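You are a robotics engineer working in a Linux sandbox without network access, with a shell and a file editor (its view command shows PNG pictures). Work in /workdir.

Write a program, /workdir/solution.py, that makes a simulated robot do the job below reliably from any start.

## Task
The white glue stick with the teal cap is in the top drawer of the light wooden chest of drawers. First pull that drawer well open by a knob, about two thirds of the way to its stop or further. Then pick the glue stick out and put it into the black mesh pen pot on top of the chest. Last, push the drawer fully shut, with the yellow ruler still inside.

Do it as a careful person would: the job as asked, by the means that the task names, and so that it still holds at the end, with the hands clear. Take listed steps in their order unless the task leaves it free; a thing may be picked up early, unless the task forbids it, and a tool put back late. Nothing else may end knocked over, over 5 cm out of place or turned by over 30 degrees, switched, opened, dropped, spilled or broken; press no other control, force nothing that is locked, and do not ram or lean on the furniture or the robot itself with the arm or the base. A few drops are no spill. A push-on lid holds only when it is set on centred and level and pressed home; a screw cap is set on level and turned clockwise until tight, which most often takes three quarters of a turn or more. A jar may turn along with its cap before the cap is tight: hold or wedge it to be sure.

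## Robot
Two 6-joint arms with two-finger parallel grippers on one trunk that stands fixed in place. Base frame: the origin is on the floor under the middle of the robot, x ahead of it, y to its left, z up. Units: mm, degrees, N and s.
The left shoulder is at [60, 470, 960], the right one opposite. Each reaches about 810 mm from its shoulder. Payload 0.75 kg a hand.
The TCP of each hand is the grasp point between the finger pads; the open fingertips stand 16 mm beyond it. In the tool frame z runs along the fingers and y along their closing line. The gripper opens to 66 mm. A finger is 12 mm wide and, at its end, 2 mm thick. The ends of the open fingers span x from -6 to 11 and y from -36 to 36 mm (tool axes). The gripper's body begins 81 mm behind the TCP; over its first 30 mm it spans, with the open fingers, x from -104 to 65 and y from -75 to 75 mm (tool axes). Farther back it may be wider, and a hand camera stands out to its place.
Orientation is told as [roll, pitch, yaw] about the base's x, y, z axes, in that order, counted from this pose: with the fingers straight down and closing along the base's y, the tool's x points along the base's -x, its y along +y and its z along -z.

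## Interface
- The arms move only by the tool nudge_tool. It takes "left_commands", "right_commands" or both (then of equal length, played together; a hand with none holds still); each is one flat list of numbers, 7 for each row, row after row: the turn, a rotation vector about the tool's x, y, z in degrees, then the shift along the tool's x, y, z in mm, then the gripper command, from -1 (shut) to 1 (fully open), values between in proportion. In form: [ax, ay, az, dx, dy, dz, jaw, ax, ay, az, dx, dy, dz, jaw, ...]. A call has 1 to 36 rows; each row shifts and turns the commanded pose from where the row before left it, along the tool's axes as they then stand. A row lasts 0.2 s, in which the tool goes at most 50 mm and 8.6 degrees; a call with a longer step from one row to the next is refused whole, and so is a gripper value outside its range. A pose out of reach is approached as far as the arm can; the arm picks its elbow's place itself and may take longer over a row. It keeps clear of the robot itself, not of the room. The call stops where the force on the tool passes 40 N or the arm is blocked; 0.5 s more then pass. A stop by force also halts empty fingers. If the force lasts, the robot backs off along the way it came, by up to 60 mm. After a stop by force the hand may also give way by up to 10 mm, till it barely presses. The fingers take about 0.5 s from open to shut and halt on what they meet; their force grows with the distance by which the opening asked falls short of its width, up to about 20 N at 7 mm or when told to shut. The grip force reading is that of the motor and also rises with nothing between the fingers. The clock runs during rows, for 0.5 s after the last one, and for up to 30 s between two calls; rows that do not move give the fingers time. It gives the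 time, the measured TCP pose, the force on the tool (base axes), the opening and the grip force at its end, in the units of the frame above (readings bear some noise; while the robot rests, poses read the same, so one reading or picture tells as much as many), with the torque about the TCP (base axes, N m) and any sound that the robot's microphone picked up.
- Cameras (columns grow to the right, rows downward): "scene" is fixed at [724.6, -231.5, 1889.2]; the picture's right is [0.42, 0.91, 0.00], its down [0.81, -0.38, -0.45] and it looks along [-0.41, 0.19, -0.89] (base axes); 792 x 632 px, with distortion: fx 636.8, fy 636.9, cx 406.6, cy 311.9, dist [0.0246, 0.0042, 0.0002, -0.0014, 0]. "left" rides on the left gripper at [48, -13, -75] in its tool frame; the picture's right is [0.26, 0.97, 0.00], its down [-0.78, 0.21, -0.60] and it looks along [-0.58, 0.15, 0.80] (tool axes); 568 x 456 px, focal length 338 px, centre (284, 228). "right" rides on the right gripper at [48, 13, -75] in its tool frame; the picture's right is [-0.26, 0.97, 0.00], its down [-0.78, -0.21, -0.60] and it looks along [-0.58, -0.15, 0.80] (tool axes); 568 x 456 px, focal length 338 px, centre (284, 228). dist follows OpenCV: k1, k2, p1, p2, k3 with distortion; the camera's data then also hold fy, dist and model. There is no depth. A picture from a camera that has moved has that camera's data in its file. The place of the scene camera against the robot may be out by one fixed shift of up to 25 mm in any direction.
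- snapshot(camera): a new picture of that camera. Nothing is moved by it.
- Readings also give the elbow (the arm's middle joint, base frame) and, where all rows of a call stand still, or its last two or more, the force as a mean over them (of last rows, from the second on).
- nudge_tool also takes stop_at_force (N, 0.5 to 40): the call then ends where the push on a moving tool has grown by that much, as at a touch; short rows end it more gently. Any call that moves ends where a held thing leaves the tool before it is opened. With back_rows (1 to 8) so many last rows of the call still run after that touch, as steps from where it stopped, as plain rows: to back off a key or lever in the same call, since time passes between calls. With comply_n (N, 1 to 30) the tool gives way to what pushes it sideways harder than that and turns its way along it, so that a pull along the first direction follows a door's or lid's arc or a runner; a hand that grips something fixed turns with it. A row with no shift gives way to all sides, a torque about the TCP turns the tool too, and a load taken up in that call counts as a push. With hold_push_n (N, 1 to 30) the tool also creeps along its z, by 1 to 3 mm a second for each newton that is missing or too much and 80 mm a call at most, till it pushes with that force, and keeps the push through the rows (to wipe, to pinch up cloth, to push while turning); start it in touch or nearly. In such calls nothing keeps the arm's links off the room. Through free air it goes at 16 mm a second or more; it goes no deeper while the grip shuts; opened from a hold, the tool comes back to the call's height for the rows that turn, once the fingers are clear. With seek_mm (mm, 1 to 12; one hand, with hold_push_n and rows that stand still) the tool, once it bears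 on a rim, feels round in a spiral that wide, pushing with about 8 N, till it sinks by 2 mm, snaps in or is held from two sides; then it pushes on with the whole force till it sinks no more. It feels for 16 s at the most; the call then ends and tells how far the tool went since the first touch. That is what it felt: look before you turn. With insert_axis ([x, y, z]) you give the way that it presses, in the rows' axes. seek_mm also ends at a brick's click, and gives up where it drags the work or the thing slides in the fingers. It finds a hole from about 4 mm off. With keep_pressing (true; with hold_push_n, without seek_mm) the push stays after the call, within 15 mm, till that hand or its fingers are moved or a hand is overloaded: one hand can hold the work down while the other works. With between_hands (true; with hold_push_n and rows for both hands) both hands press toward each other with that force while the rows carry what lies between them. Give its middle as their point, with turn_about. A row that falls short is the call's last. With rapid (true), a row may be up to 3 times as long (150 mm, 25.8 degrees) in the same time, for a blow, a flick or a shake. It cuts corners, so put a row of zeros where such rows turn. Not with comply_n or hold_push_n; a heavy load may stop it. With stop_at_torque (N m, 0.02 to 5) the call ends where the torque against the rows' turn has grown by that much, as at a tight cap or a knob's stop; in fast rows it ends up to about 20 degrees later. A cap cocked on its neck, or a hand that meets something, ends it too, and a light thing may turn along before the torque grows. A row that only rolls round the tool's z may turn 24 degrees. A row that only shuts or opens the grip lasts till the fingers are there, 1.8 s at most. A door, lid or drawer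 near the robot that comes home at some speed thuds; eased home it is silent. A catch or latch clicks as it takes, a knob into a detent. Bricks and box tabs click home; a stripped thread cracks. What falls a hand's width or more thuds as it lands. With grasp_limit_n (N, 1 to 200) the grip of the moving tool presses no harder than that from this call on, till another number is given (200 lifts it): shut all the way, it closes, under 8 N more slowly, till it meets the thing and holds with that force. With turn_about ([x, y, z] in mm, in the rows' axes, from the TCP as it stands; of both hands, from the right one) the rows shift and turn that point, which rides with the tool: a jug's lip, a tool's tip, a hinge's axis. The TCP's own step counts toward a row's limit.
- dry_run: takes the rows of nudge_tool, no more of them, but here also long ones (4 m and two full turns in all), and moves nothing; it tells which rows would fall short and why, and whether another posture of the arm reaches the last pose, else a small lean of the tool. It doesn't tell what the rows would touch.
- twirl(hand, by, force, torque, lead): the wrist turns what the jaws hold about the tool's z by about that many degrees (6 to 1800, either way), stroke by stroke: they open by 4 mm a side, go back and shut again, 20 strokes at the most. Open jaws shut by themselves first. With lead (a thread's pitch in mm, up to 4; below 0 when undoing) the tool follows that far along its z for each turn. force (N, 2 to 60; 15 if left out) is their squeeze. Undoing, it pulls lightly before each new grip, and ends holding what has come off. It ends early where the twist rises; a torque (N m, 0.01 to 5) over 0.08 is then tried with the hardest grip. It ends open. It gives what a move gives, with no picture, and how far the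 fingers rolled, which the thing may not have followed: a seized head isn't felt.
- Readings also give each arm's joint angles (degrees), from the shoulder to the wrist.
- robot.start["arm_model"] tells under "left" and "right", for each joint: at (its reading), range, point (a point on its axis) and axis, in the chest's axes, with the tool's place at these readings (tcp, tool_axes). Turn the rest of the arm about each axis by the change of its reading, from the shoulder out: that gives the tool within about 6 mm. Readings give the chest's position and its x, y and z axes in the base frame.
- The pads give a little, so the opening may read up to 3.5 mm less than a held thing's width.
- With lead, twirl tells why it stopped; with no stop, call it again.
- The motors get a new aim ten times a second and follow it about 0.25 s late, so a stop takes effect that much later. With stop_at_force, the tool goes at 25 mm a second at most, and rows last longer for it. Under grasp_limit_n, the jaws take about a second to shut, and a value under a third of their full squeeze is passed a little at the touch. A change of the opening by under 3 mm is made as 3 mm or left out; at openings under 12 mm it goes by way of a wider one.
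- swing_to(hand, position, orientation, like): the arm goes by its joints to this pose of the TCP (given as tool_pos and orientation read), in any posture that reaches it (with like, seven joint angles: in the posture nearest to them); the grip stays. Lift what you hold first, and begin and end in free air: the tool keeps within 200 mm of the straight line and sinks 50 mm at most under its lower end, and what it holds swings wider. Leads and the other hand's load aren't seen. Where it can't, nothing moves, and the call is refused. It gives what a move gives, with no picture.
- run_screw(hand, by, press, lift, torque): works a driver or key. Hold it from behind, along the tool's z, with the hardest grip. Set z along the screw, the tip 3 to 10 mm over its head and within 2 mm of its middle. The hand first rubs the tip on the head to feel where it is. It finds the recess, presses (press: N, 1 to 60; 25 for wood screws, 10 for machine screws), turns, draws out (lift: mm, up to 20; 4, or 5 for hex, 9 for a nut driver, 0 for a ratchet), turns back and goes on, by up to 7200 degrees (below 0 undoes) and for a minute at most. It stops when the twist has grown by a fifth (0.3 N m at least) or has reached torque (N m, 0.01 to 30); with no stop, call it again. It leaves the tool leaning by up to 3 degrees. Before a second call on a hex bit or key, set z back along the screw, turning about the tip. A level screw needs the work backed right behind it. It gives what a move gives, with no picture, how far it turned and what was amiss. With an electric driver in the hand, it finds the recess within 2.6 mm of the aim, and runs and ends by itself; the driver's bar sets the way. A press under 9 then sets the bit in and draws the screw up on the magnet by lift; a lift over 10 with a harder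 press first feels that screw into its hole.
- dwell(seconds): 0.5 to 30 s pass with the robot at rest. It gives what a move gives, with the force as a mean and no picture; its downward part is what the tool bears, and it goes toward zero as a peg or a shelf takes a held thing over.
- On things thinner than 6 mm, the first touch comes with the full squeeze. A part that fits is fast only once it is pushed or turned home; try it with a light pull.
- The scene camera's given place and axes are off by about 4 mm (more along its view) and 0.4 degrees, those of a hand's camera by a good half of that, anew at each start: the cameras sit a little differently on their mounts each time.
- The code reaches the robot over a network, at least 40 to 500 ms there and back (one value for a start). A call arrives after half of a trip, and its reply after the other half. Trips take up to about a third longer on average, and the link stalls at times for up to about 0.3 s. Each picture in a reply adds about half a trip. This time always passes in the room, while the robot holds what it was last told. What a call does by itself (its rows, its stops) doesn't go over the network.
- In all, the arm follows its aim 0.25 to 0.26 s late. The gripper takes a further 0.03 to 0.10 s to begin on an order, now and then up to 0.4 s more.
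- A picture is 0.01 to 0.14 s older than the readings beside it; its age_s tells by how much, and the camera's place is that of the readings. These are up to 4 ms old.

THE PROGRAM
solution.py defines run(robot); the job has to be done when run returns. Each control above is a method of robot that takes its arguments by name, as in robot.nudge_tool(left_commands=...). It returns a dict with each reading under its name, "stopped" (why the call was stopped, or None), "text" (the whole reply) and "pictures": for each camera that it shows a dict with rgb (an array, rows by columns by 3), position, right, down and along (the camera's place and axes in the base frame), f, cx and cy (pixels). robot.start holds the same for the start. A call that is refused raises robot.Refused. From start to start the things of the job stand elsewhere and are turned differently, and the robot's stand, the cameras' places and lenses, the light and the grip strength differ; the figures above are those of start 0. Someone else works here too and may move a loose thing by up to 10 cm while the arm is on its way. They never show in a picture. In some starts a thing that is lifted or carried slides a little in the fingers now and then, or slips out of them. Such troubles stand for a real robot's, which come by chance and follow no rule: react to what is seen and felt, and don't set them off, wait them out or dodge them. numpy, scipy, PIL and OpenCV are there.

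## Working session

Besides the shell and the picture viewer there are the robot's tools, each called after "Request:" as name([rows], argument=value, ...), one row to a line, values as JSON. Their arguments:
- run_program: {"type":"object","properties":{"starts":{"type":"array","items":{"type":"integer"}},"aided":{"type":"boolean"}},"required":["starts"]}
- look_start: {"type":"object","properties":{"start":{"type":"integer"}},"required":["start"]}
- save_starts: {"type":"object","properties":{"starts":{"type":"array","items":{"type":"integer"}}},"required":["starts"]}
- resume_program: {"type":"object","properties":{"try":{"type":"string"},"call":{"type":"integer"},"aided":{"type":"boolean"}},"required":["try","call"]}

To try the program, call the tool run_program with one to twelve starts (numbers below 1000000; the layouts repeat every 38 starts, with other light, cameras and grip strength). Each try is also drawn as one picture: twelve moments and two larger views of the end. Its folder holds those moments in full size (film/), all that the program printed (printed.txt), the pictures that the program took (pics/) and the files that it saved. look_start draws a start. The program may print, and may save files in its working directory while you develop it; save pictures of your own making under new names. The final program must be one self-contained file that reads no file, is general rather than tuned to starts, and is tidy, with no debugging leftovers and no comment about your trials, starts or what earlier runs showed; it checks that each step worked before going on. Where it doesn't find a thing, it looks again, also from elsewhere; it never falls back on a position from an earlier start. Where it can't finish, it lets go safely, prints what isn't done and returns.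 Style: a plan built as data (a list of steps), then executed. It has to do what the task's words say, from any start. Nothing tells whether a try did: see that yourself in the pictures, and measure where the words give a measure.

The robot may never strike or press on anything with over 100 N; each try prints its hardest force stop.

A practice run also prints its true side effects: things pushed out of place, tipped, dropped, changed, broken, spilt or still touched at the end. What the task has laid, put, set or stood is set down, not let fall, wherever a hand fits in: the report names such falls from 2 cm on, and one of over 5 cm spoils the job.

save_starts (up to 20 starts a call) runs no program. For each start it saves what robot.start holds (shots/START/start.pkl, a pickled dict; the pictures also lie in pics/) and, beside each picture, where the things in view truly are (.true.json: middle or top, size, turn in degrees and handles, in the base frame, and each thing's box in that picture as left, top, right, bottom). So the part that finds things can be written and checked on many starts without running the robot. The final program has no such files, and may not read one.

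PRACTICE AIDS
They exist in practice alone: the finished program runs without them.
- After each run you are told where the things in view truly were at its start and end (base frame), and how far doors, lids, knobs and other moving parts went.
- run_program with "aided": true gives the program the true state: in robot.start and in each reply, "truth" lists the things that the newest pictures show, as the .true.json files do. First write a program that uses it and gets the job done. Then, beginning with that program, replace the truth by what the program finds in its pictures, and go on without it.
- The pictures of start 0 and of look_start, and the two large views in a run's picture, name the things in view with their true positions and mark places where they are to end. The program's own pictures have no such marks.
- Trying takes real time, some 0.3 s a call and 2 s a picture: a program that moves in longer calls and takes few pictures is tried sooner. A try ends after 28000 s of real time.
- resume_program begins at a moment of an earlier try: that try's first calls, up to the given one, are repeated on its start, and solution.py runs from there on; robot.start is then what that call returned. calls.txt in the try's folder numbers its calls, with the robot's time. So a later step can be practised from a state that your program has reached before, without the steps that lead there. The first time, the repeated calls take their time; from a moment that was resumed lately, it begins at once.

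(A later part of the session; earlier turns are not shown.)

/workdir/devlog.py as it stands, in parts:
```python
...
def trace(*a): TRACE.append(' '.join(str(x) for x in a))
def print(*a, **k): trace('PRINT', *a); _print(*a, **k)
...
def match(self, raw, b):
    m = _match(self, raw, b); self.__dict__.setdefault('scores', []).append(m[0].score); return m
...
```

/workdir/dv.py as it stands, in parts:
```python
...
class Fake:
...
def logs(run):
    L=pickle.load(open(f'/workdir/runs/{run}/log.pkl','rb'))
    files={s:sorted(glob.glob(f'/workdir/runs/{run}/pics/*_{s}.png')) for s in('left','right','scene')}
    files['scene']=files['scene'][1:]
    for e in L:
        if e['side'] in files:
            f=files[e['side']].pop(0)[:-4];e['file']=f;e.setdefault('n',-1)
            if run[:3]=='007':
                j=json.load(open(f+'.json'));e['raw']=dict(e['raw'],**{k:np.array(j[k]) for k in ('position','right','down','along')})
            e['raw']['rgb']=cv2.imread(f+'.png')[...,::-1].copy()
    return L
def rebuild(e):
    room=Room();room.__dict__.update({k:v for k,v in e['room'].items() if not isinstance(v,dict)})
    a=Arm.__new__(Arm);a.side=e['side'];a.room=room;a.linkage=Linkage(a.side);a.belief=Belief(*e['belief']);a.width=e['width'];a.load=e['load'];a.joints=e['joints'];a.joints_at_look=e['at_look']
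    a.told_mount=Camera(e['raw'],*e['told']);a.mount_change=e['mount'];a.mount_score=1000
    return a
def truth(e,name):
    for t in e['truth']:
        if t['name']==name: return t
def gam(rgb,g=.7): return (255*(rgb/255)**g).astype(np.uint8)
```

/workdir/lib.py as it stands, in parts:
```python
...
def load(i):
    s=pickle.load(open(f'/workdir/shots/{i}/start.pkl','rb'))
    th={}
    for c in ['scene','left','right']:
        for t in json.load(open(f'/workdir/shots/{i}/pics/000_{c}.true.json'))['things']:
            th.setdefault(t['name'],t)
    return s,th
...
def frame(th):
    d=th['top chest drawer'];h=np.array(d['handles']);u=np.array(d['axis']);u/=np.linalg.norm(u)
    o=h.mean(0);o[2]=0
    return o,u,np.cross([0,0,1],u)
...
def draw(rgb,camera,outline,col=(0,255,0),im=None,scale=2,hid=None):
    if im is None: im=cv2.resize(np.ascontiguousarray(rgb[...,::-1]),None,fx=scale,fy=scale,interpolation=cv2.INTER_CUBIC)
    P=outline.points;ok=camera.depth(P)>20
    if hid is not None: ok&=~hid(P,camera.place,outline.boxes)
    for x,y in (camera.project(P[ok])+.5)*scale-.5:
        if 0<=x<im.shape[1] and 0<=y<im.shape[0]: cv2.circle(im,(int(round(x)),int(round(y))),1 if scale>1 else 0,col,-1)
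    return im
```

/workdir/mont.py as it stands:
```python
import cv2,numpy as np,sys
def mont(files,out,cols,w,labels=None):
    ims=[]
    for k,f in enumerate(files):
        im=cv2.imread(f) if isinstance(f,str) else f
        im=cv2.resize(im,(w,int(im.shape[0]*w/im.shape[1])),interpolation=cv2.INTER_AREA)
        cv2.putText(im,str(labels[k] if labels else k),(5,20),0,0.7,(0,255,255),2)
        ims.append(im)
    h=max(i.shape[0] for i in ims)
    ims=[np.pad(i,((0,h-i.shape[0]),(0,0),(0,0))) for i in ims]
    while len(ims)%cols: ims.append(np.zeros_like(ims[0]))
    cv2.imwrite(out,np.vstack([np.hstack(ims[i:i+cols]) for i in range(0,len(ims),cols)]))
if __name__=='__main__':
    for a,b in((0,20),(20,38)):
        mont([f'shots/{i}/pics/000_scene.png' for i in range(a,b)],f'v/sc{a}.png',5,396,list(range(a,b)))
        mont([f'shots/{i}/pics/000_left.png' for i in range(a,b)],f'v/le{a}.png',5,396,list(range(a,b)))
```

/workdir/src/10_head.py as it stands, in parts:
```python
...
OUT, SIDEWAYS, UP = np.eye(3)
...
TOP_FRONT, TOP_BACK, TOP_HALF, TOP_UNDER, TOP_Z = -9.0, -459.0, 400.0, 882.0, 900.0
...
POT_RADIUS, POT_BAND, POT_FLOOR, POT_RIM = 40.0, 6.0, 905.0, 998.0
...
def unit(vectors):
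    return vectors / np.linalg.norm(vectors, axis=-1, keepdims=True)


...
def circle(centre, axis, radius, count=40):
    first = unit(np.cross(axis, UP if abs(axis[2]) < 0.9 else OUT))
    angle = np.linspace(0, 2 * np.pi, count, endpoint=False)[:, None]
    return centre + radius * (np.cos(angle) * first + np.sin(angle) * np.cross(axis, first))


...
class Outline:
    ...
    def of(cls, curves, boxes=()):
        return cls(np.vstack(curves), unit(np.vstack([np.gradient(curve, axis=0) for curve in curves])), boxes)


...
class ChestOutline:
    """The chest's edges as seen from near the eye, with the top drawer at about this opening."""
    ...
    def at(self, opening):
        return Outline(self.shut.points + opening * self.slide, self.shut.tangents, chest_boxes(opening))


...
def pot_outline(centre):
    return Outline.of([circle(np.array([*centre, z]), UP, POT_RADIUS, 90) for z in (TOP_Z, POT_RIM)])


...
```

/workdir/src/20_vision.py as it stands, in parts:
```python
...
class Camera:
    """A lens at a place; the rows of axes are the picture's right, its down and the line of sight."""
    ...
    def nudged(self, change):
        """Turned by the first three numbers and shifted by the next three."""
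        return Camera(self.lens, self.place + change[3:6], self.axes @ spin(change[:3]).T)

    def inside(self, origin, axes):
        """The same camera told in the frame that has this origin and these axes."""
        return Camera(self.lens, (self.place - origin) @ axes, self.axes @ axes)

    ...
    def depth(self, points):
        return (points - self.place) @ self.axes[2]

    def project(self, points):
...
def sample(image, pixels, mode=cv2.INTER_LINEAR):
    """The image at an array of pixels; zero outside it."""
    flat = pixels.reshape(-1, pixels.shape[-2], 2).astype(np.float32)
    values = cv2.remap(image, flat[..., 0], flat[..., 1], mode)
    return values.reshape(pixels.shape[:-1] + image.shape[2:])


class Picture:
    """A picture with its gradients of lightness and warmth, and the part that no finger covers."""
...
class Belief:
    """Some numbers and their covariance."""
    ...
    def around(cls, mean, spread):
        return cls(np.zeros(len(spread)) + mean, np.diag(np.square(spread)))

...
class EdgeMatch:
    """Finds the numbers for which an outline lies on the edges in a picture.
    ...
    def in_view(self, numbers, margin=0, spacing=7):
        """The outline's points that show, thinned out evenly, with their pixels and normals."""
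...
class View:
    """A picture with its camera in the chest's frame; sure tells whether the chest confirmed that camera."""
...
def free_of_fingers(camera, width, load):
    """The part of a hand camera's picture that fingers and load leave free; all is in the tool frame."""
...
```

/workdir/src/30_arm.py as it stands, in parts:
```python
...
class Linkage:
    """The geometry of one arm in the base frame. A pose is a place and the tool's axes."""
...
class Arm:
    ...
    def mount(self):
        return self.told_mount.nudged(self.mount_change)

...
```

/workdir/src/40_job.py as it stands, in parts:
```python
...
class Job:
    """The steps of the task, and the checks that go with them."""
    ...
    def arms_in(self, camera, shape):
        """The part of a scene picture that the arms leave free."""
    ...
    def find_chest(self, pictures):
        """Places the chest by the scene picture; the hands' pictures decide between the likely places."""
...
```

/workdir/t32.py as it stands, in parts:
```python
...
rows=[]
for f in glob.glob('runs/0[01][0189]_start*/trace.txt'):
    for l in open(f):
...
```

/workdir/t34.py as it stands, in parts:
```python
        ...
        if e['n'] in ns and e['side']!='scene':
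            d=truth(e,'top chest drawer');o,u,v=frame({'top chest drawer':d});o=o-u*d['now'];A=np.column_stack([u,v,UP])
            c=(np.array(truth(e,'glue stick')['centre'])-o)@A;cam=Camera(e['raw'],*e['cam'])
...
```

View /workdir/v/a.png

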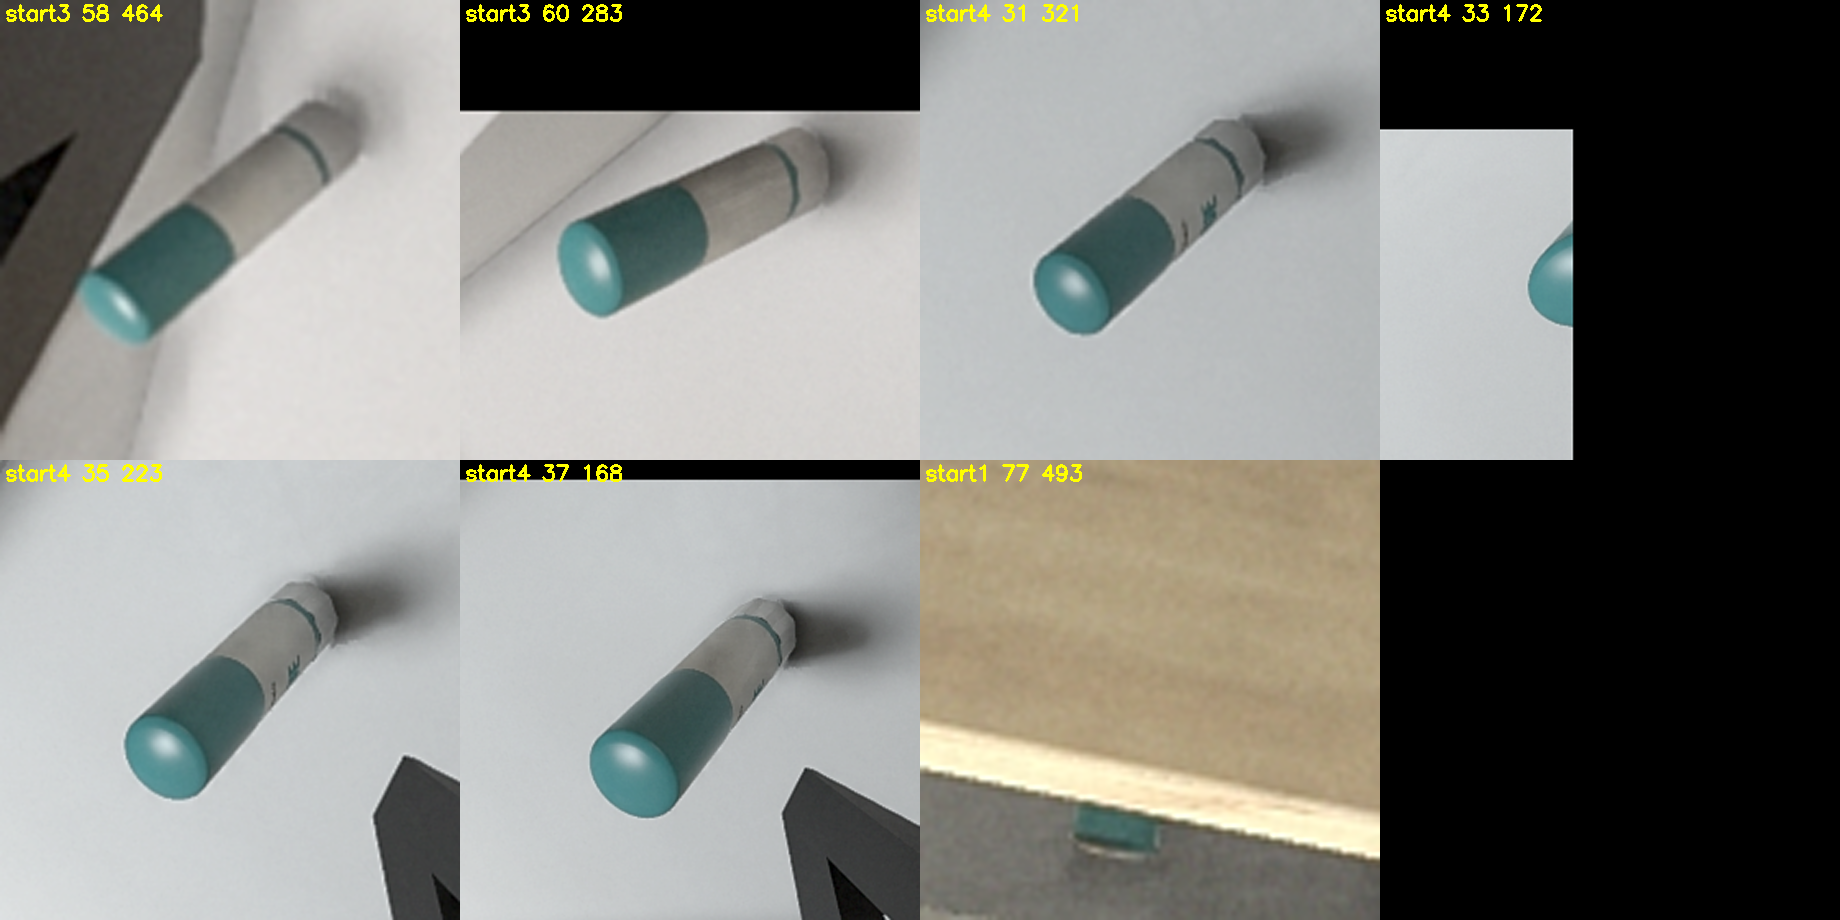

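```bash
cd /workdir; cat > ds.py <<'E'
from dv import *
def true_frame(L):
    for e in L:
        d=truth(e,'top chest drawer') if 'truth' in e else None
        if d: 
            o,u,v=frame({'top chest drawer':d});return o-u*d['now'],np.column_stack([u,v,UP])
def entries(pattern,sides=('scene','left','right')):
    for d in sorted(glob.glob('/workdir/runs/'+pattern),key=lambda s:(int(s.split('start')[1]),s)):
        run=d.split('/')[-1]
        try: L=logs(run)
        except Exception as x: print(run,repr(x));continue
        o,A=true_frame(L)
        for e in L:
            if e['side'] in sides:
                e['run']=run;e['true']={t['name']:dict(t,at=(np.array(t['centre'])-o)@A) if 'centre' in t else t for t in e['truth']}
                if 'cam' in e: e['camera']=Camera(e['raw'],*e['cam'])
                elif 'scene' in e: e['camera']=Camera.of(e['raw']).nudged(e['scene']).inside(e['room']['origin'],e['room']['axes'])
                else: continue
                yield e
E
cat > t35.py <<'E'
from ds import *
np.set_printoptions(precision=2)
for e in entries('0[01][01789]_start*'):
    st=e['true'].get('glue stick')
    c=Picture(e['raw']['rgb']).colour;r,g,b=np.moveaxis(np.log(c+12),-1,0)
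    cool=np.minimum(g,b)-r-.5*np.abs(g-b)
    m=np.zeros(cool.shape,np.uint8)
    out=''
    if st:
        p=e['camera'].project(st['at']+30*UP);R=int(45*e['raw']['f']/e['camera'].depth(st['at']))
        cv2.circle(m,tuple(p.astype(int).tolist()),R,1,-1)
        if m.any() and cool[m>0].max()>.2:
            s=(m>0)&(cool>.6*cool[m>0].max());out=f'cap {s.sum()} cool {np.percentile(cool[s],[50,95])} g-b {np.median((g-b)[s]):.2f} bg {np.median(cool[m>0]):.2f}'
    o=cv2.erode(np.where(m>0,0,cool).astype(np.float32),np.ones((3,3)));k=np.unravel_index(o.argmax(),o.shape)
    if out or o.max()>.2: print(e['run'],e['side'],e['n'],out,f'other {o.max():.2f} at {k} gb {(g-b)[k]:.2f}')
E
OMP_NUM_THREADS=1 python3 t35.py | sed 's/np.int64//g'
```

```text
008_start0 scene 51 cap 83 cool [0.51 0.6 ] g-b 0.07 bg -0.15 other 0.22 at ((487), (791)) gb -0.07
007_start1 left 0  other 0.23 at ((418), (404)) gb -0.10
007_start1 left 3  other 0.24 at ((455), (239)) gb -0.11
007_start1 left 18  other 0.23 at ((430), (233)) gb -0.13
007_start1 left 77 cap 58 cool [0.31 0.36] g-b 0.07 bg -0.42 other 0.24 at ((449), (219)) gb -0.12
008_start2 scene 26 cap 46 cool [0.43 0.54] g-b -0.03 bg -0.39 other 0.05 at ((218), (765)) gb -0.02
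007_start3 scene -1 cap 86 cool [0.52 0.64] g-b 0.01 bg -0.06 other 0.20 at ((489), (621)) gb -0.12
007_start3 left 58 cap 377 cool [0.44 0.55] g-b 0.02 bg -0.05 other 0.00 at ((175), (156)) gb 0.08
007_start3 left 60 cap 486 cool [0.55 0.65] g-b -0.00 bg -0.04 other 0.00 at ((4), (258)) gb 0.04
007_start4 scene -1 cap 140 cool [0.64 0.75] g-b -0.05 bg 0.04 other 0.25 at ((631), (751)) gb -0.19
007_start4 left 31 cap 655 cool [0.47 0.63] g-b -0.00 bg 0.02 other 0.04 at ((99), (297)) gb 0.01
007_start4 left 33 cap 774 cool [0.63 0.68] g-b -0.03 bg 0.02 other 0.03 at ((419), (435)) gb -0.00
007_start4 left 35 cap 948 cool [0.6  0.66] g-b -0.02 bg 0.02 other 0.09 at ((112), (349)) gb 0.02
007_start4 left 37 cap 1748 cool [0.63 0.69] g-b -0.03 bg 0.02 other 0.10 at ((86), (365)) gb 0.01
008_start5 left 19  other 0.20 at ((455), (80)) gb -0.09
008_start5 scene 69 cap 102 cool [0.61 0.71] g-b 0.01 bg -0.01 other 0.12 at ((621), (687)) gb -0.05
008_start6 left 0  other 0.22 at ((453), (363)) gb -0.02
008_start6 scene 45 cap 60 cool [0.52 0.63] g-b 0.04 bg -0.08 other 0.20 at ((386), (791)) gb -0.10
008_start7 scene 50 cap 106 cool [0.52 0.62] g-b 0.02 bg -0.08 other 0.03 at ((631), (420)) gb -0.03
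008_start8 left 0  other 0.21 at ((455), (362)) gb -0.13
008_start8 right 4  other 0.21 at ((455), (420)) gb -0.14
008_start8 scene 46 cap 170 cool [0.58 0.66] g-b -0.01 bg -0.01 other 0.21 at ((631), (167)) gb -0.17
009_start9 scene 41 cap 89 cool [0.58 0.67] g-b 0.00 bg -0.05 other 0.16 at ((465), (790)) gb -0.14
009_start10 right 23 cap 162 cool [0.56 0.64] g-b 0.01 bg -0.47 other 0.00 at ((378), (436)) gb -0.00
009_start10 right 25  other 0.22 at ((44), (491)) gb -0.12
009_start10 right 29  other 0.21 at ((0), (525)) gb -0.12
009_start10 scene 45 cap 87 cool [0.57 0.66] g-b 0.01 bg -0.03 other 0.22 at ((604), (681)) gb -0.13
009_start11 right 24 cap 191 cool [0.39 0.44] g-b 0.09 bg -0.55 other 0.22 at ((455), (541)) gb -0.09
009_start11 right 26  other 0.25 at ((131), (558)) gb -0.09
009_start11 right 43  other 0.22 at ((134), (508)) gb -0.09
009_start11 scene 46 cap 58 cool [0.47 0.56] g-b 0.05 bg -0.08 other 0.26 at ((564), (521)) gb -0.10
009_start12 scene 43 cap 76 cool [0.41 0.47] g-b 0.07 bg -0.24 other 0.07 at ((502), (791)) gb -0.06
009_start13 left 3  other 0.21 at ((455), (115)) gb -0.13
009_start13 scene 42 cap 50 cool [0.51 0.63] g-b -0.00 bg -0.03 other 0.20 at ((630), (452)) gb -0.14
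009_start14 scene 46 cap 70 cool [0.52 0.61] g-b 0.05 bg -0.11 other 0.22 at ((412), (791)) gb -0.09
009_start15 scene 43 cap 86 cool [0.55 0.67] g-b -0.01 bg -0.01 other 0.21 at ((630), (576)) gb -0.15
009_start16 scene 44 cap 123 cool [0.47 0.54] g-b 0.04 bg -0.12 other 0.00 at ((365), (513)) gb 0.06
009_start17 left 0  other 0.20 at ((455), (348)) gb -0.02
009_start17 right 26  other 0.25 at ((0), (516)) gb -0.07
009_start17 right 32  other 0.25 at ((6), (548)) gb -0.08
009_start17 right 47  other 0.23 at ((29), (456)) gb -0.08
009_start17 scene 50 cap 177 cool [0.58 0.64] g-b 0.06 bg -0.11 other 0.00 at ((405), (354)) gb 0.07
009_start18 scene 50 cap 79 cool [0.6  0.71] g-b -0.03 bg 0.01 other 0.21 at ((472), (791)) gb -0.17
010_start19 scene 63 cap 72 cool [0.51 0.61] g-b 0.01 bg -0.09 other 0.04 at ((357), (791)) gb -0.00
010_start20 scene 73  other 0.20 at ((437), (4)) gb -0.12
010_start20 left 75 cap 525 cool [0.32 0.36] g-b 0.04 bg -0.26 other 0.21 at ((444), (247)) gb -0.14
010_start21 left 0  other 0.22 at ((415), (381)) gb -0.14
010_start21 scene 32 cap 103 cool [0.6 0.7] g-b -0.04 bg 0.01 other 0.19 at ((627), (665)) gb -0.19
010_start22 scene 48 cap 102 cool [0.57 0.68] g-b -0.00 bg -0.04 other 0.18 at ((496), (720)) gb -0.14
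010_start23 scene 48 cap 71 cool [0.46 0.55] g-b 0.05 bg -0.13 other 0.20 at ((491), (791)) gb -0.09
010_start24 scene 50 cap 96 cool [0.56 0.65] g-b 0.03 bg -0.10 other 0.07 at ((486), (788)) gb -0.05
010_start25 right 25 cap 427 cool [0.52 0.61] g-b 0.05 bg -0.15 other 0.00 at ((259), (338)) gb 0.30
010_start25 right 27  other 0.23 at ((0), (482)) gb -0.10
010_start25 right 33  other 0.21 at ((0), (531)) gb -0.09
010_start25 right 47  other 0.25 at ((0), (435)) gb -0.10
010_start25 scene 50 cap 58 cool [0.47 0.56] g-b 0.04 bg -0.09 other 0.24 at ((21), (764)) gb 0.13
010_start26 left 0  other 0.23 at ((427), (373)) gb -0.06
010_start26 left 3  other 0.26 at ((455), (117)) gb -0.09
010_start26 left 20  other 0.26 at ((367), (70)) gb -0.09
010_start26 scene 43 cap 62 cool [0.51 0.61] g-b 0.04 bg -0.10 other 0.22 at ((403), (791)) gb -0.07
010_start27 scene 47 cap 76 cool [0.53 0.63] g-b 0.03 bg -0.09 other 0.02 at ((630), (607)) gb 0.00
010_start28 right 0  other 0.25 at ((450), (518)) gb -0.08
011_start29 left 0  other 0.24 at ((442), (332)) gb -0.14
011_start30 scene 48 cap 100 cool [0.61 0.73] g-b -0.03 bg 0.03 other 0.25 at ((541), (784)) gb -0.16
011_start31 scene 53 cap 145 cool [0.56 0.64] g-b 0.03 bg -0.08 other 0.09 at ((619), (626)) gb -0.02
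011_start32 left 0  other 0.25 at ((455), (321)) gb -0.13
011_start32 right 56 cap 256 cool [0.58 0.7 ] g-b 0.01 bg -0.36 other 0.16 at ((455), (528)) gb -0.10
011_start32 right 58  other 0.24 at ((76), (567)) gb -0.13
011_start32 right 64  other 0.22 at ((95), (567)) gb -0.12
011_start32 right 78  other 0.22 at ((78), (517)) gb -0.11
011_start32 scene 81 cap 52 cool [0.53 0.64] g-b 0.00 bg -0.02 other 0.21 at ((631), (483)) gb -0.12
011_start33 left 0  other 0.27 at ((455), (320)) gb -0.09
011_start33 scene 49 cap 79 cool [0.55 0.65] g-b 0.04 bg -0.08 other 0.18 at ((364), (791)) gb -0.10
011_start34 left 3  other 0.21 at ((455), (138)) gb -0.11
011_start34 scene 39 cap 156 cool [0.64 0.75] g-b -0.03 bg 0.05 other 0.24 at ((591), (791)) gb -0.17
011_start36 scene 41 cap 90 cool [0.56 0.67] g-b -0.03 bg -0.01 other 0.20 at ((576), (615)) gb -0.16
011_start37 scene 46 cap 112 cool [0.59 0.71] g-b -0.01 bg 0.00 other 0.22 at ((526), (727)) gb -0.13
```

```bash
cd /workdir; cat runs/013_start0/printed.txt | cut -c1-700; grep -n "" runs/010_start20/trace.txt | sed -n 1,75p | cut -c1-190
```

```text
[-108.   20.  100.    0.   60.    0.] [-100.22   21.98  100.48    0.93   59.73   -0.39] None time: 87.6
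left_tool_pos: [303.3, 183.2, 1185.8]
left_orientation: [0.3, 0.4, 0.0]
left_force: [-0.3, 0.8, 1.0]
left_moment: [-0.04, -0.01, 0.01]
left_grip_width: 66.0
left_gripper_force: 0.3
left_joint angles: [49.6, 10.5, 0.0, 51.3, 0.2, 118.7, 49.7]
left_elbow: [133.0, 384.0, 1244.1]
right_tool_p
[-90.  20. 100.   0.  60.   0.] [-82.45  22.19  99.91   0.82  60.1   -0.16] None time: 89.8
left_tool_pos: [303.3, 183.2, 1185.8]
left_orientation: [0.3, 0.4, 0.0]
left_force: [0.3,
1:> find_chest []
2:  #0 look left scores [115. 115.] err [-0.4 -0.   0.2 -0.6  1.5 -1.  -6.9 -7.2 -0.4] t 0.1+-1.0 true 0.0 jump [-11.4 -12.7  -1. ] at [ 233.9 -505.5 1184.5] mount [-2.8  1.4  1.3] 78
3:  #0 look right scores [17. 17.] err [0. 0. 0. 0. 0. 0. 0. 0. 0.] t 0.1+-1.0 true 0.0 jump [0. 0. 0.] at [ 716.8    7.8 1158. ] mount [-2.3  2.5 -2.1] 71
4:< find_chest None cpu 18.3
5:> widest_opening []
6:< widest_opening 343.0 cpu 0.0
7:> stroke [343.0]
8:> plan_stroke [343.0]
9:< plan_stroke ['left', 0, array([-0.6,  0.6, -0.5]), np.float64(343.0)] cpu 0.1
10:> grip_knob ['left', 0, array([-0.6,  0.6, -0.5])]
11:> park ['right']
12:  #1 l 4 at [ 234.1 -505.5 1183.6] lag [-0.2 -0.1  0.9] q [ 49   1  65   0 115  49] F [0.6 2.3 1.9] w 65.9 0.0 T 19.9
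13:  #2 l 32 at [  50.9 -248.4  834. ] lag [-2.2 -2.4 -6.2] q [  39   42   91 -100   29    9] F [1.3 3.6 4.6] w 65.9 0.0 T 27.2
14:  #3 look left scores [101. 100.] err [-0.2 -0.2  0.2 -0.7  1.4 -0.5 -9.3 -9.4  0.2] t 0.0+-1.0 true 0.0 jump [-0.4 -1.   2.4] at [  50.5 -249.4  836.4] mount [-2.9  1.3  1.4] 82
15:  #4 l 7 at [  23.3 -227.2  798.1] lag [-2.9  1.9 -0.6] q [ 36  50  82 -98  27   4] F [  3.4 -17.3   7.3] w 65.9 0.1 T 31.0
16:  #5 l 2 at [  22.6 -223.1  802.8] lag [-2.8  2.5  0.7] q [ 36  50  81 -98  27   3] F [  4.1 -16.4   7.3] w 65.9 0.1 T 32.1
17:  #6 look left scores [55. 52.] err [-0.2 -0.3  0.2 -0.6  1.3 -0.4 -9.3 -9.3  0.3] t 0.3+-1.0 true 0.0 jump [0.1 0.  0.3] at [  22.6 -223.1  803. ] mount [-2.9  1.3  1.4] 83
18:  #7 l 5 at [   3.5 -200.1  785.6] lag [-3.6  1.8  0.8] q [ 35  57  71 -92  25  -4] F [  5.5 -19.3   8.1] w 65.9 0.0 T 35.3
19:  #8 l 4 at [   3.2 -198.7  786.5] lag [-3.3  0.4 -0.1] q [ 35  57  71 -92  25  -4] F [ 3.7 -5.9  5.4] w 31.5 22.6 T 37.2
20:> widest_opening []
21:< widest_opening 343.0 cpu 0.0
22:> drag ['left', np.float64(343.0)]
23:   STOPPED stopped in row 6 (left hand): the force on the tool passed its limit at 40 N (the readings are from after the stop); the commanded pose is now the measured one
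24:  #9 l 9 at [  12.8 -198.6  786.6] lag [0. 0. 0.] q [ 36  57  71 -93  27  -3] F [  4.5 -12.7   3.6] w 31.5 22.0 T 39.1
25:> let_go ['left']
26:  #10 l 1 at [  12.8 -198.7  786.6] lag [0. 0. 0.] q [ 36  57  71 -92  27  -3] F [  4.7 -10.4   3.4] w 31.5 22.0 T 40.1
27:  #11 l 4 at [  12.7 -198.5  786.7] lag [ 0.1 -0.1 -0.1] q [ 36  57  71 -92  27  -3] F [-0.1  4.4 -0.2] w 65.5 0.1 T 42.2
28:  #12 l 7 at [  53.3 -251.5  815. ] lag [ 6.1  3.  13.5] q [  40   45   91 -100   31    9] F [ -2.   17.7 -11.5] w 65.5 0.0 T 44.6
29:  #13 look left scores [75. 75.] err [ -0.3  -0.2   0.2  -0.7   1.3  -0.4 -10.1  -9.2   0.1] t 10.1+-1.0 true 9.7 jump [-1.   0.2 -0.2] at [  52.3 -251.3  814.7] mount [-2.9  1.3  1.4] 83
30:< stroke None cpu 3.7
31:> stroke [343.0]
32:> plan_stroke [343.0]
33:< plan_stroke ['left', 0, array([-0.6,  0.6, -0.5]), np.float64(125.91948388874196)] cpu 0.1
34:> grip_knob ['left', 0, array([-0.6,  0.6, -0.5])]
35:> park ['right']
36:  #14 l 4 at [  52.1 -251.8  815.4] lag [ 6.4  3.6 12.8] q [  40   44   91 -100   31    9] F [ -2.6  13.1 -11.1] w 65.5 0.1 T 47.7
37:  #15 l 1 at [  54.2 -253.5  816. ] lag [ 4.4  2.7 11.7] q [  40   44   91 -100   30    9] F [ -0.6  16.9 -10.6] w 65.5 0.0 T 48.7
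38:  #16 look left scores [73. 73.] err [ -0.2  -0.2   0.2  -0.8   1.4  -0.3 -10.1  -9.3  -0. ] t 10.1+-1.0 true 9.7 jump [ 0.2  0.1 -0.1] at [  54.5 -253.4  815.9] mount [-2.9  1.3  1.4] 83
39:  #17 l 5 at [  34.6 -219.9  824.1] lag [ 3.   0.7 -7.6] q [ 38  48  82 -96  28   3] F [  3.7 -17.    7.7] w 65.5 0.1 T 51.9
40:  #18 l 4 at [  31.6 -221.8  805.6] lag [ 4.2  0.4 -7.1] q [ 38  50  81 -98  28   4] F [  2.8 -17.8   8.3] w 65.5 0.1 T 53.5
41:  #19 look left scores [48. 50.] err [ -0.2  -0.2   0.2  -0.8   1.3  -0.4 -10.1  -9.1  -0.1] t 10.5+-1.0 true 9.7 jump [ 0.4  0.4 -0.1] at [  31.9 -221.5  805.5] mount [-2.9  1.3  1.4] 83
42:  #20 l 5 at [  13.4 -200.6  786.4] lag [ 4.3  0.4 -8.2] q [ 36  56  72 -93  26  -2] F [  5.  -19.    8.5] w 65.5 0.0 T 56.7
43:  #21 l 4 at [  13.1 -199.5  787.2] lag [ 4.6 -0.8 -9. ] q [ 36  56  72 -93  26  -2] F [  2.8 -11.5   7.2] w 32.1 22.1 T 58.4
44:> widest_opening []
45:< widest_opening 343.0 cpu 0.0
46:> drag ['left', np.float64(125.91948388874196)]
47:  #22 l 9 at [  46.2 -199.   787.6] lag [31.5 -1.3 -9.4] q [ 40  56  73 -92  31  -1] F [-16.4  29.3  -1.4] w 32.1 22.1 T 61.0
48:  #23 l 4 at [  52.3 -199.1  787.7] lag [31.4 -1.2 -9.5] q [ 41  56  73 -91  32   0] F [-16.5  33.7  -1.7] w 32.1 22.2 T 62.5
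49:   STOPPED stopped in row 3 (left hand): the force on the tool passed its limit at 40 N (the readings are from after the stop); the commanded pose is now the measured one
50:  #24 l 9 at [  62.5 -198.7  787.3] lag [0. 0. 0.] q [ 42  56  73 -91  32   0] F [ 4.5 -1.6  2.2] w 32.3 21.6 T 63.7
51:> let_go ['left']
52:  #25 l 1 at [  62.5 -198.7  787.3] lag [0. 0. 0.] q [ 42  56  73 -91  32   0] F [ 4.2 -4.5  1.3] w 32.1 22.6 T 64.7
53:  #26 l 4 at [  62.7 -198.5  787.6] lag [-0.1 -0.1 -0.2] q [ 42  56  73 -91  33   0] F [ 0.1  1.1 -0.3] w 65.9 0.0 T 66.8
54:  #27 l 7 at [ 103.2 -250.1  814.6] lag [ 7.   1.7 13.5] q [ 46  45  91 -95  36   8] F [ -2.   18.7 -10.1] w 65.9 0.0 T 69.0
55:  #28 look left scores [98. 99.] err [ -0.1  -0.3   0.3  -0.8   1.5  -0.2 -10.7 -10.1   0.1] t 59.6+-1.0 true 59.4 jump [ 0.1 -1.3  0.4] at [ 103.3 -251.4  815. ] mount [-2.9  1.3  1.4] 8
56:< stroke None cpu 3.5
57:> stroke [343.0]
58:> plan_stroke [343.0]
59:< plan_stroke ['left', 0, array([-0.6,  0.6, -0.5]), np.float64(119.2693944466993)] cpu 0.1
60:> grip_knob ['left', 0, array([-0.6,  0.6, -0.5])]
61:> park ['right']
62:  #29 l 4 at [ 103.3 -251.9  815.3] lag [ 7.   2.2 13.2] q [ 46  45  91 -95  36   8] F [-0.  15.  -9.7] w 65.9 0.1 T 72.0
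63:  #30 l 1 at [ 104.  -252.4  816.4] lag [ 4.1  1.7 11.4] q [ 46  44  91 -94  35   7] F [  0.4  17.  -11.8] w 65.9 0.2 T 73.0
64:  #31 look left scores [100.  95.] err [ -0.1  -0.2   0.3  -0.8   1.5  -0.2 -10.8  -9.8   0. ] t 59.6+-1.0 true 59.4 jump [-0.3  0.2 -0.5] at [ 103.7 -252.3  815.9] mount [-2.9  1.3  1.4]
65:  #32 l 5 at [  83.  -221.2  824.8] lag [ 3.5  1.1 -8.6] q [ 43  47  83 -93  32   3] F [  1.7 -18.4   6.6] w 65.9 0.2 T 76.1
66:  #33 l 4 at [  80.8 -221.4  809.2] lag [ 5.   1.1 -8.2] q [ 43  49  83 -94  32   4] F [  1.8 -17.6   7.2] w 65.9 0.0 T 77.7
67:  #34 l 2 at [  80.9 -222.3  803.4] lag [ 6.3  0.9 -7.6] q [ 43  50  83 -94  32   4] F [  0.1 -17.5   7.3] w 65.9 0.1 T 78.8
68:  #35 look left scores [65. 66.] err [ -0.1  -0.2   0.3  -0.8   1.5  -0.3 -11.1  -9.3  -0. ] t 59.3+-1.0 true 59.4 jump [-0.3  0.3 -0.4] at [  80.7 -222.   803.1] mount [-2.9  1.3  1.4] 8
69:  #36 l 5 at [  65.7 -201.6  784.9] lag [ 2.9  1.7 -7.4] q [ 42  55  74 -91  31   0] F [  2.8 -18.9   7.7] w 65.9 0.0 T 81.9
70:  #37 l 1 at [  61.5 -200.8  784.6] lag [ 3.4  2.  -6.4] q [ 41  56  74 -91  30  -1] F [  3.3 -17.6   6.8] w 65.9 0.0 T 82.8
71:  #38 l 4 at [  61.4 -199.   786.2] lag [ 3.5  0.2 -8. ] q [ 41  56  73 -90  30  -2] F [  1.3 -13.9   5.8] w 31.5 22.1 T 84.7
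72:> widest_opening []
73:< widest_opening 343.0 cpu 0.0
74:> drag ['left', np.float64(119.2693944466993)]
75:  #39 l 7 at [  80.9 -199.1  786.8] lag [28.9  0.3 -8.6] q [ 44  56  73 -88  34  -2] F [-13.9   3.9  -0.5] w 31.5 22.0 T 86.9
```

```bash
cd /workdir; cat > t36.py <<'E'
from ds import *
import re
rows=[]
for f in sorted(glob.glob('runs/0[01][0189]_start*/trace.txt')):
    L=pickle.load(open(f.replace('trace.txt','log.pkl'),'rb'));o,A=L[0]['room']['origin'],L[0]['room']['axes'];base=None
    for l in open(f):
        m=re.search(r' ([lr]) \d+ at \[(.*?)\] lag \[(.*?)\] q \[(.*?)\] F \[(.*?)\] w ([\d.]+)',l)
        if m:
            p,lag,q,F=[np.array([*map(float,m[k].split())]) for k in(2,3,4,5)]
            if float(m[6])>40: base=None;continue
            if base is None: base=lag,F;continue
            if abs(lag).max()<.2: base=(None,None);continue
            if base[0] is None: continue
            r=p-(Linkage('left' if m[1]=='l' else 'right').shoulder-o)@A;d=np.linalg.norm(r[:2]);r=unit(r*(1,1,0));t=np.cross(UP,r)
            rows.append([m[1]=='l',d,q[2],r[0],(lag-base[0])@t,(lag-base[0])@r,(F-base[1])@t,(F-base[1])@r,F[0],F[1],(lag-base[0])[0]])
R=np.array(rows,float)
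for side in(1,0):
    s=R[R[:,0]==side];print(side,len(s))
    for k in(6,7):
        c=np.linalg.lstsq(s[:,4:6],s[:,k],rcond=None)[0];print(c.round(2).tolist(),np.std(s[:,4:6]@c-s[:,k]))
    print(s[::len(s)//14,1:])
E
python3 t36.py
```

```text
1 124
[-0.64, 0.56] 3.407382178698568
[0.22, -4.57] 10.226177969545457
[[600.8  80.   -0.2 -25.   -4.1  16.7   9.  -14.7  -5.5  25.3]
 [549.6  82.   -0.2 -21.6  -3.6  18.4  -0.3 -14.2  -7.8  21.9]
 [601.6  74.   -0.2 -21.6  -4.   13.2  23.4 -14.8   4.6  22. ]
 [588.9  77.    0.  -31.8   0.6  23.7   0.6 -19.3 -15.   31.8]
 [638.5  70.   -0.  -36.4   0.7  19.4   1.5 -17.4 -12.3  36.4]
 [538.5  78.   -0.  -27.2  -1.1  19.9  -2.9 -18.7 -13.1  27.2]
 [606.4  45.    0.2 -31.6   4.3  21.1 -33.3 -25.8 -36.9  31.7]
 [637.7  72.   -0.2 -32.5  -5.8  15.3  11.5 -15.7  -5.2  33. ]
 [635.8  72.   -0.2 -29.7  -4.7  17.9   1.4 -16.4  -6.7  30.1]
 [648.3  75.   -0.2 -20.5  -3.    6.5  21.4 -15.5  31.9  20.7]
 [591.8  79.   -0.1 -24.5  -2.8  15.4   8.5 -17.2 -10.2  24.7]
 [565.3  76.   -0.3 -22.7  -7.7   5.9  44.3 -15.4  23.2  24. ]
 [588.7  68.   -0.  -32.8  -1.3  20.  -17.1 -18.5 -26.   32.8]
 [642.2  76.   -0.1 -30.8  -3.   17.9  12.6 -15.6  -0.5  30.9]
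 [536.9  77.   -0.  -28.1  -1.5  19.7   3.9 -18.3 -19.4  28.1]
 [592.7  71.   -0.1 -24.9  -3.   21.2 -15.4 -16.5 -16.1  25.1]]
0 118
[-0.48, 0.38] 3.5740914977199068
[2.74, -5.86] 16.250477228343648
[[570.7 103.   -1.    0.3  -6.2  -2.2  36.8 -24.1  -0.9   6.2]
 [450.8 130.   -1.    0.2  -8.2  -3.8  34.9 -22.8  -1.6   8.1]
 [594.9  91.   -0.8  -2.3  -3.4  -2.3  30.5 -23.4  20.4   4.1]
 [538.2 107.   -0.9  -3.8  -7.    2.1  33.8 -21.7  10.7   8. ]
 [626.9  87.   -0.9  -0.4  -0.9  -4.6  23.7 -25.6  21.    1. ]
 [631.2  86.   -1.    1.1  -2.7  -2.8  29.9 -28.1  -4.8   2.9]
 [541.1 108.   -0.9  -3.7  -3.1  -1.1  19.5 -22.9  14.3   4.6]
 [561.7 100.   -0.9  -3.2  -4.   -0.9  19.  -23.8  14.    5.1]
 [584.   99.   -0.8  -6.5  -6.4   4.5  37.7 -24.   13.8   9. ]
 [335.4 125.   -0.6 -10.2  -6.3  10.4  23.1 -13.6   5.9  12. ]
 [314.8 125.   -0.5 -47.3 -24.1  14.1  16.9 -12.5   0.9  53.1]
 [547.4 102.   -0.8  -5.4  -6.6   3.6  27.9 -20.7  12.3   8.5]
 [543.1 109.   -1.   -0.3  -4.6  -1.3  34.3 -26.   -1.7   4.6]
 [615.8  96.   -1.    1.6  -4.6  -2.9  38.1 -28.9  -3.8   4.8]
 [523.3 102.   -0.8  -5.7  -7.    2.1  35.7 -19.8  14.6   9. ]]
```

```bash
cd /workdir; cp -r src src_ctx3; cat >> src/20_vision.py <<'E'



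def find_pot(view):
    """Where the pot stands on the chest's top, or None. Its floor and its rim are dark, the wood round it is light."""
    camera, picture = view.camera, view.picture
    spots = np.mgrid[TOP_BACK + 30:TOP_FRONT - 20:6, 30 - TOP_HALF:TOP_HALF - 30:6, :1].reshape(3, -1).T[:, None]

    def on_ring(image, radius, height):
        points = spots + circle(height * UP, UP, radius, 16)
        return sample(image * picture.free, camera.project(points)) * (camera.depth(points) > 20)

    wood = on_ring(picture.lightness, 0, TOP_Z)[on_ring(1, 0, TOP_Z) > 0.99]
    if not len(wood) or camera.place[2] < POT_RIM:
        return None
    dark = np.clip((np.percentile(wood, 70) - picture.lightness - 0.7) / 0.5, -0.5, 0.5).astype(np.float32)
    likely = (on_ring(dark, 18, POT_FLOOR) + on_ring(dark, 34, POT_FLOOR) - on_ring(dark, POT_RADIUS + 10, TOP_Z)
              + on_ring(cv2.dilate(dark, np.ones((5, 5))), POT_RADIUS - 2, POT_RIM)).mean(1)
    matches = []
    while len(matches) < 3 and likely.max() > 0.3:
        spot = spots[likely.argmax(), 0]
        matches.append(EdgeMatch(picture, lambda centre: (camera, pot_outline(centre)),
                                 Belief.around(spot[:2], [6, 6]), 600, noise=1.5))
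        likely[np.linalg.norm(spots[:, 0] - spot, axis=1) < 20] = 0
    best = max(matches, key=lambda match: match.score, default=None)
    return best and (best.belief.mean, best.score, len(best.in_view(best.belief.mean)[0]))
E
cat > t37.py <<'E'
from ds import *
import collections
np.set_printoptions(precision=1)
res=[]
for e in entries(sys.argv[1]):
    pot=e['true'].get('pen pot')
    if e['side']=='scene': free=None
    else:
        a=rebuild(e);free=free_of_fingers(a.mount(),a.width,a.load)
    v=View(e['camera'],Picture(e['raw']['rgb'],free));t0=time.time()
    r=find_pot(v)
    if r: print(e['run'],e['side'],e['n'],r[0]-pot['at'][:2] if pot else 'nopot',f'{r[1]:.0f}/{r[2]} {r[1]/max(r[2],1):.2f} d {e["camera"].depth(np.append(r[0],950)):.0f} {time.time()-t0:.1f}s')
    elif e['side']=='scene': print(e['run'],'scene none')
E
OMP_NUM_THREADS=1 python3 t37.py '0[01][01789]_start*' > v/pot.txt; grep scene v/pot.txt | cut -c5- | column -c 200; grep -v scene v/pot.txt | cut -c5- | column -c 200
```

```text
bash: column: command not found
bash: column: command not found
```

```bash
cd /workdir; grep scene v/pot.txt | cut -c10- | paste - - - ; grep -v scene v/pot.txt | cut -c10- | paste - - -
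```

```text
0 scene 51 [ 2.8 -1.9] 35/54 0.65 d 999 1.1s	1 scene -1 [ 3.6 -0.7] 32/56 0.57 d 1061 1.0s	2 scene 26 [ 3.2 -0.5] 39/66 0.59 d 999 1.0s
3 scene -1 [ 2.7 -2.5] 32/48 0.67 d 1361 1.0s	4 scene -1 [2.2 1.2] 38/63 0.61 d 972 1.0s	5 scene 69 [ 2.3 -1.9] 34/55 0.62 d 1001 1.0s
6 scene 45 [ 1.2 -2.9] 26/42 0.61 d 1095 1.0s	7 scene 50 [3.1 0.1] 23/49 0.48 d 979 1.0s	8 scene 46 [ 3.5 14.8] 39/72 0.54 d 978 0.7s
9 scene 41 [ 2.8 -1.8] 36/56 0.65 d 945 1.0s	10 scene 45 [ 2.6 -2.7] 36/59 0.62 d 940 1.0s	11 scene 46 [ 3.6 -1.2] 18/33 0.55 d 994 1.0s
12 scene 43 [ 2.9 -1.9] 40/61 0.66 d 976 1.0s	13 scene 42 [ 1.6 -1.6] 25/38 0.67 d 989 1.0s	14 scene 46 [ 1.4 -1.5] 32/51 0.63 d 1063 1.0s
15 scene 43 [ 1.8 -0.9] 26/43 0.61 d 1000 1.0s	16 scene 44 [ 2. -2.] 39/59 0.67 d 988 1.0s	17 scene 50 [ 2.9 -1.5] 43/67 0.65 d 991 1.0s
18 scene 50 [ 2.8 -1.8] 33/49 0.68 d 1037 1.0s	19 scene 63 [ 1.7 -0.9] 25/42 0.60 d 974 1.1s	20 scene 73 [ 3.9 -0.3] 31/59 0.52 d 1059 1.0s
21 scene 32 [ 2.9 -3.7] 30/49 0.62 d 906 1.0s	22 scene 48 [ 4.3 -2.7] 32/51 0.63 d 1246 1.0s	23 scene 48 [ 3.1 -1.6] 33/53 0.63 d 1041 1.0s
24 scene 50 [ 2.8 -3. ] 38/60 0.63 d 947 0.9s	25 scene 50 [ 2.6 -0.1] 29/42 0.69 d 979 1.0s	26 scene 43 [ 1.6 -2.6] 30/49 0.60 d 1017 1.0s
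27 scene 47 [ 3.8 -3. ] 36/55 0.65 d 957 1.0s	30 scene 48 [ 2.8 -2.4] 36/57 0.63 d 989 1.0s	31 scene 53 [2.2 0.2] 30/57 0.53 d 1028 1.0s
32 scene 81 [ 2.3 -0.9] 25/42 0.60 d 1032 1.0s	33 scene 49 [ 2.4 -1. ] 29/51 0.57 d 1068 0.9s	34 scene 39 [ 3.2 -1.7] 38/62 0.62 d 972 1.0s
36 scene 41 [ 2.5 -3. ] 30/49 0.61 d 1303 1.0s	37 scene 46 [ 3.  -1.9] 35/59 0.60 d 961 1.0s	
0 left 0 [ 2.  -1.2] 37/57 0.64 d 427 0.6s	1 left 0 [ 2.9 -0.8] 21/63 0.33 d 430 0.5s	1 left 69 [ 2.4 -2.2] 26/48 0.53 d 317 0.5s
1 left 71 [-147.5  189.5] 10/33 0.30 d 375 0.5s	1 left 73 [ 2.8 -1.3] 55/108 0.51 d 222 0.5s	2 left 0 [2.4 0.4] 35/58 0.60 d 410 0.5s
3 left 58 [-1.4 12. ] 16/50 0.31 d 222 0.5s	3 left 60 [-341.4  468.4] 5/17 0.30 d 634 0.5s	3 left 62 [ 1.5 -4.2] 54/109 0.50 d 212 0.5s
4 left 0 [1.1 2. ] 29/43 0.67 d 530 0.5s	4 left 31 [ 0.6 -0.6] 23/42 0.55 d 304 0.5s	4 left 33 [-259.4  385. ] 3/25 0.11 d 612 0.5s
5 left 0 [ 1.6 -1.6] 29/52 0.57 d 473 0.5s	6 left 0 [ 1.8 -1.7] 29/49 0.58 d 469 0.5s	7 left 0 [ 1.9 -0.1] 29/48 0.61 d 494 0.5s
8 left 0 [ 2.2 -0.6] 32/49 0.65 d 491 0.5s	9 left 0 [3.  2.2] 25/45 0.54 d 515 0.5s	10 left 0 [ 0.7 -0.8] 25/40 0.62 d 540 0.5s
10 right 23 [-16.8   1. ] 14/30 0.45 d 419 0.5s	11 right 24 [-7.3 -0.2] 23/43 0.54 d 344 0.5s	12 left 0 [ 0.8 -0.7] 26/44 0.60 d 504 0.5s
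13 left 0 [ 1.3 -1.2] 36/53 0.68 d 486 0.5s	14 left 0 [ 2.4 -0. ] 32/56 0.56 d 434 0.5s	15 left 0 [ 1.9 -1.9] 27/45 0.60 d 514 0.5s
16 left 0 [1.2 0.9] 35/54 0.64 d 447 0.5s	17 left 0 [ 1.8 -1.5] 26/47 0.55 d 493 0.5s	18 left 0 [ 1.9 -1.3] 31/52 0.60 d 467 0.5s
19 left 0 [ 1.2 -1.2] 32/50 0.65 d 486 0.5s	20 left 0 [ 1.4 -0.5] 30/50 0.61 d 501 0.5s	20 left 75 [0.6 0.2] 34/75 0.46 d 276 0.5s
21 left 0 [ 2.1 -0.4] 33/53 0.61 d 462 0.5s	22 left 0 [ 2.6 -1.8] 29/48 0.59 d 487 0.5s	23 left 0 [ 1.9 -1.4] 29/49 0.60 d 510 0.5s
24 left 0 [ 2.1 -1.7] 24/41 0.60 d 536 0.5s	25 left 0 [ 1.2 -1.6] 32/53 0.59 d 451 0.5s	25 right 25 [-13.8  -2.7] 11/24 0.47 d 437 0.5s
26 left 0 [ 1.8 -1.9] 33/53 0.63 d 479 0.5s	27 left 0 [ 2.2 -0.9] 31/50 0.63 d 452 0.5s	28 right 0 [1.1 2.5] 36/54 0.66 d 473 0.5s
29 left 0 [ 0.9 -1.4] 25/50 0.49 d 493 0.5s	30 left 0 [ 2.  -2.9] 26/46 0.57 d 483 0.5s	31 left 0 [ 1.4 -0.5] 28/43 0.64 d 514 0.5s
32 left 0 [ 2.  -0.3] 27/43 0.62 d 529 0.5s	32 right 56 [-16.5   3.1] 6/35 0.16 d 461 0.5s	33 left 0 [ 2.6 -1.4] 36/59 0.61 d 445 0.5s
34 left 0 [ 2.1 -0.6] 28/45 0.62 d 507 0.5s	35 left 0 [ 1.6 -0.4] 29/46 0.64 d 496 0.5s	36 left 0 [ 1.6 -0.5] 33/49 0.68 d 470 0.5s
36 right 4 [-3.5  1. ] 24/70 0.35 d 246 0.5s	37 left 0 [ 1.7 -1.4] 34/51 0.68 d 460 0.5s	
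```

```bash
cd /workdir; cat > tv1.py <<'E'
from dv import *
for i in map(int,sys.argv[1:]):
    s,th=load(i);job=Job(Fake(s));t0=time.time()
    try: job.find_chest(s['pictures'])
    except Failure as e: print(i,'FAIL');continue
    o,u,v=frame(th);cam=Camera.of(s['pictures']['scene']).nudged(job.scene_belief.mean).inside(job.room.origin,job.room.axes)
    pot=(np.array(th['pen pot']['centre'])-o)@np.column_stack([u,v,UP])
    r=find_pot(View(cam,Picture(s['pictures']['scene']['rgb'],job.arms_in(cam,(632,792)))))
    print(i,'chest',((job.room.origin-o)@job.room.axes)[:2],f'{np.degrees(job.room.axes[:,0]@v):.1f}','pot',r and (r[0]-pot[:2],round(r[1])),f'{time.time()-t0:.0f}s',flush=True)
    cv2.imwrite(f'v/c{i}.png',draw(gam(s['pictures']['scene']['rgb']),cam,ChestOutline(cam.place,0).at(0),hid=hidden))
E
export OMP_NUM_THREADS=1; (python3 tv1.py $(seq 0 2 37) > v/a.txt & python3 tv1.py $(seq 1 2 37) > v/b.txt; wait); cat v/a.txt v/b.txt | sort -n | sed 's/array//' | paste - -
```

```text
0 chest [-0.8 -1.4] 0.2 pot (([ 2.7, -1.9]), 36) 16s	1 chest [-12.1 -14.1] -0.0 pot (([ 3.5, -0.3]), 32) 17s
2 chest [-7.8 -7.8] -0.1 pot (([ 3.1, -0.6]), 39) 18s	3 chest [ 1.1 -0. ] 0.0 pot (([ 2.6, -2.2]), 32) 14s
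4 chest [-8.2 -6.3] 0.1 pot (([1.8, 1. ]), 38) 15s	5 chest [1.9 1.1] 0.0 pot (([ 2.3, -1.8]), 34) 16s
6 chest [-3.2 -3.8] 0.2 pot (([ 1.5, -2.9]), 24) 17s	7 chest [-5.3 -7. ] -0.0 pot (([3.3, 0.1]), 24) 16s
8 chest [  7.9 -11.3] 0.2 pot (([ 3.5, 14.8]), 38) 18s	9 chest [ 0.4 -1.4] 0.0 pot (([ 2.8, -1.9]), 36) 17s
10 chest [-1.4 -1.4] 0.0 pot (([ 2.6, -2.7]), 36) 18s	11 chest [-1.7 -2. ] 0.2 pot (([ 3.7, -0.9]), 19) 17s
12 chest [-0.4 -2.4] 0.1 pot (([ 2.9, -1.8]), 40) 15s	13 chest [ 0.2 -1.3] 0.1 pot (([ 1.5, -1.5]), 26) 17s
14 chest [0.6 0.1] 0.1 pot (([ 1.5, -1.4]), 32) 17s	15 chest [-1.1 -0.4] 0.1 pot (([ 1.8, -0.8]), 27) 17s
16 chest [-0.9 -2.2] 0.2 pot (([ 2., -2.]), 40) 17s	17 chest [ 1.2 -1.3] 0.1 pot (([ 2.5, -1.8]), 41) 17s
18 chest [-1.5 -3.1] 0.1 pot (([ 3. , -1.8]), 32) 18s	19 chest [-1.5 -2.7] 0.0 pot (([ 1.6, -0.7]), 26) 18s
20 chest [-10.8 -12.2] -0.0 pot (([ 3.9, -0.2]), 30) 20s	21 chest [-0.2  1.5] 0.1 pot (([ 3. , -3.6]), 32) 17s
22 chest [0.3 0.2] 0.2 pot (([ 4.3, -2.7]), 32) 18s	23 chest [ 1.2 -1.2] -0.1 pot (([ 2.9, -1.8]), 33) 18s
24 chest [1.8 0.9] 0.0 pot (([ 2.8, -3. ]), 38) 16s	25 chest [ 0.9 -0.8] -0.1 pot (([2.1, 0.1]), 26) 17s
26 chest [3.8 4.3] 0.3 pot (([ 1.4, -2.9]), 30) 17s	27 chest [0.3 1.8] 0.2 pot (([ 3.7, -3.2]), 31) 16s
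28 chest [-1.  -2.9] 0.2 pot (([ 1.9, -0.7]), 27) 17s	29 chest [-3.2 -3.8] 0.2 pot (([ 2.2, -1.5]), 30) 16s
30 chest [ 0.  -1.2] 0.0 pot (([ 2.8, -2.4]), 34) 17s	31 chest [-0.3  0.6] -0.0 pot (([2.5, 0.3]), 31) 17s
32 chest [-0.5 -1.8] 0.1 pot (([ 2.4, -0.9]), 24) 18s	33 chest [2.4 1.1] -0.1 pot (([ 2.7, -0.9]), 29) 18s
34 chest [ 0.7 -1.4] 0.0 pot (([ 3.2, -1.7]), 35) 17s	35 chest [-0.6 -2. ] -0.0 pot (([3.7, 0.4]), 28) 19s
36 chest [-2.  -1.8] 0.1 pot (([ 2.6, -3. ]), 29) 17s	37 chest [2.3 0.9] -0.1 pot (([ 3., -2.]), 34) 17s
```

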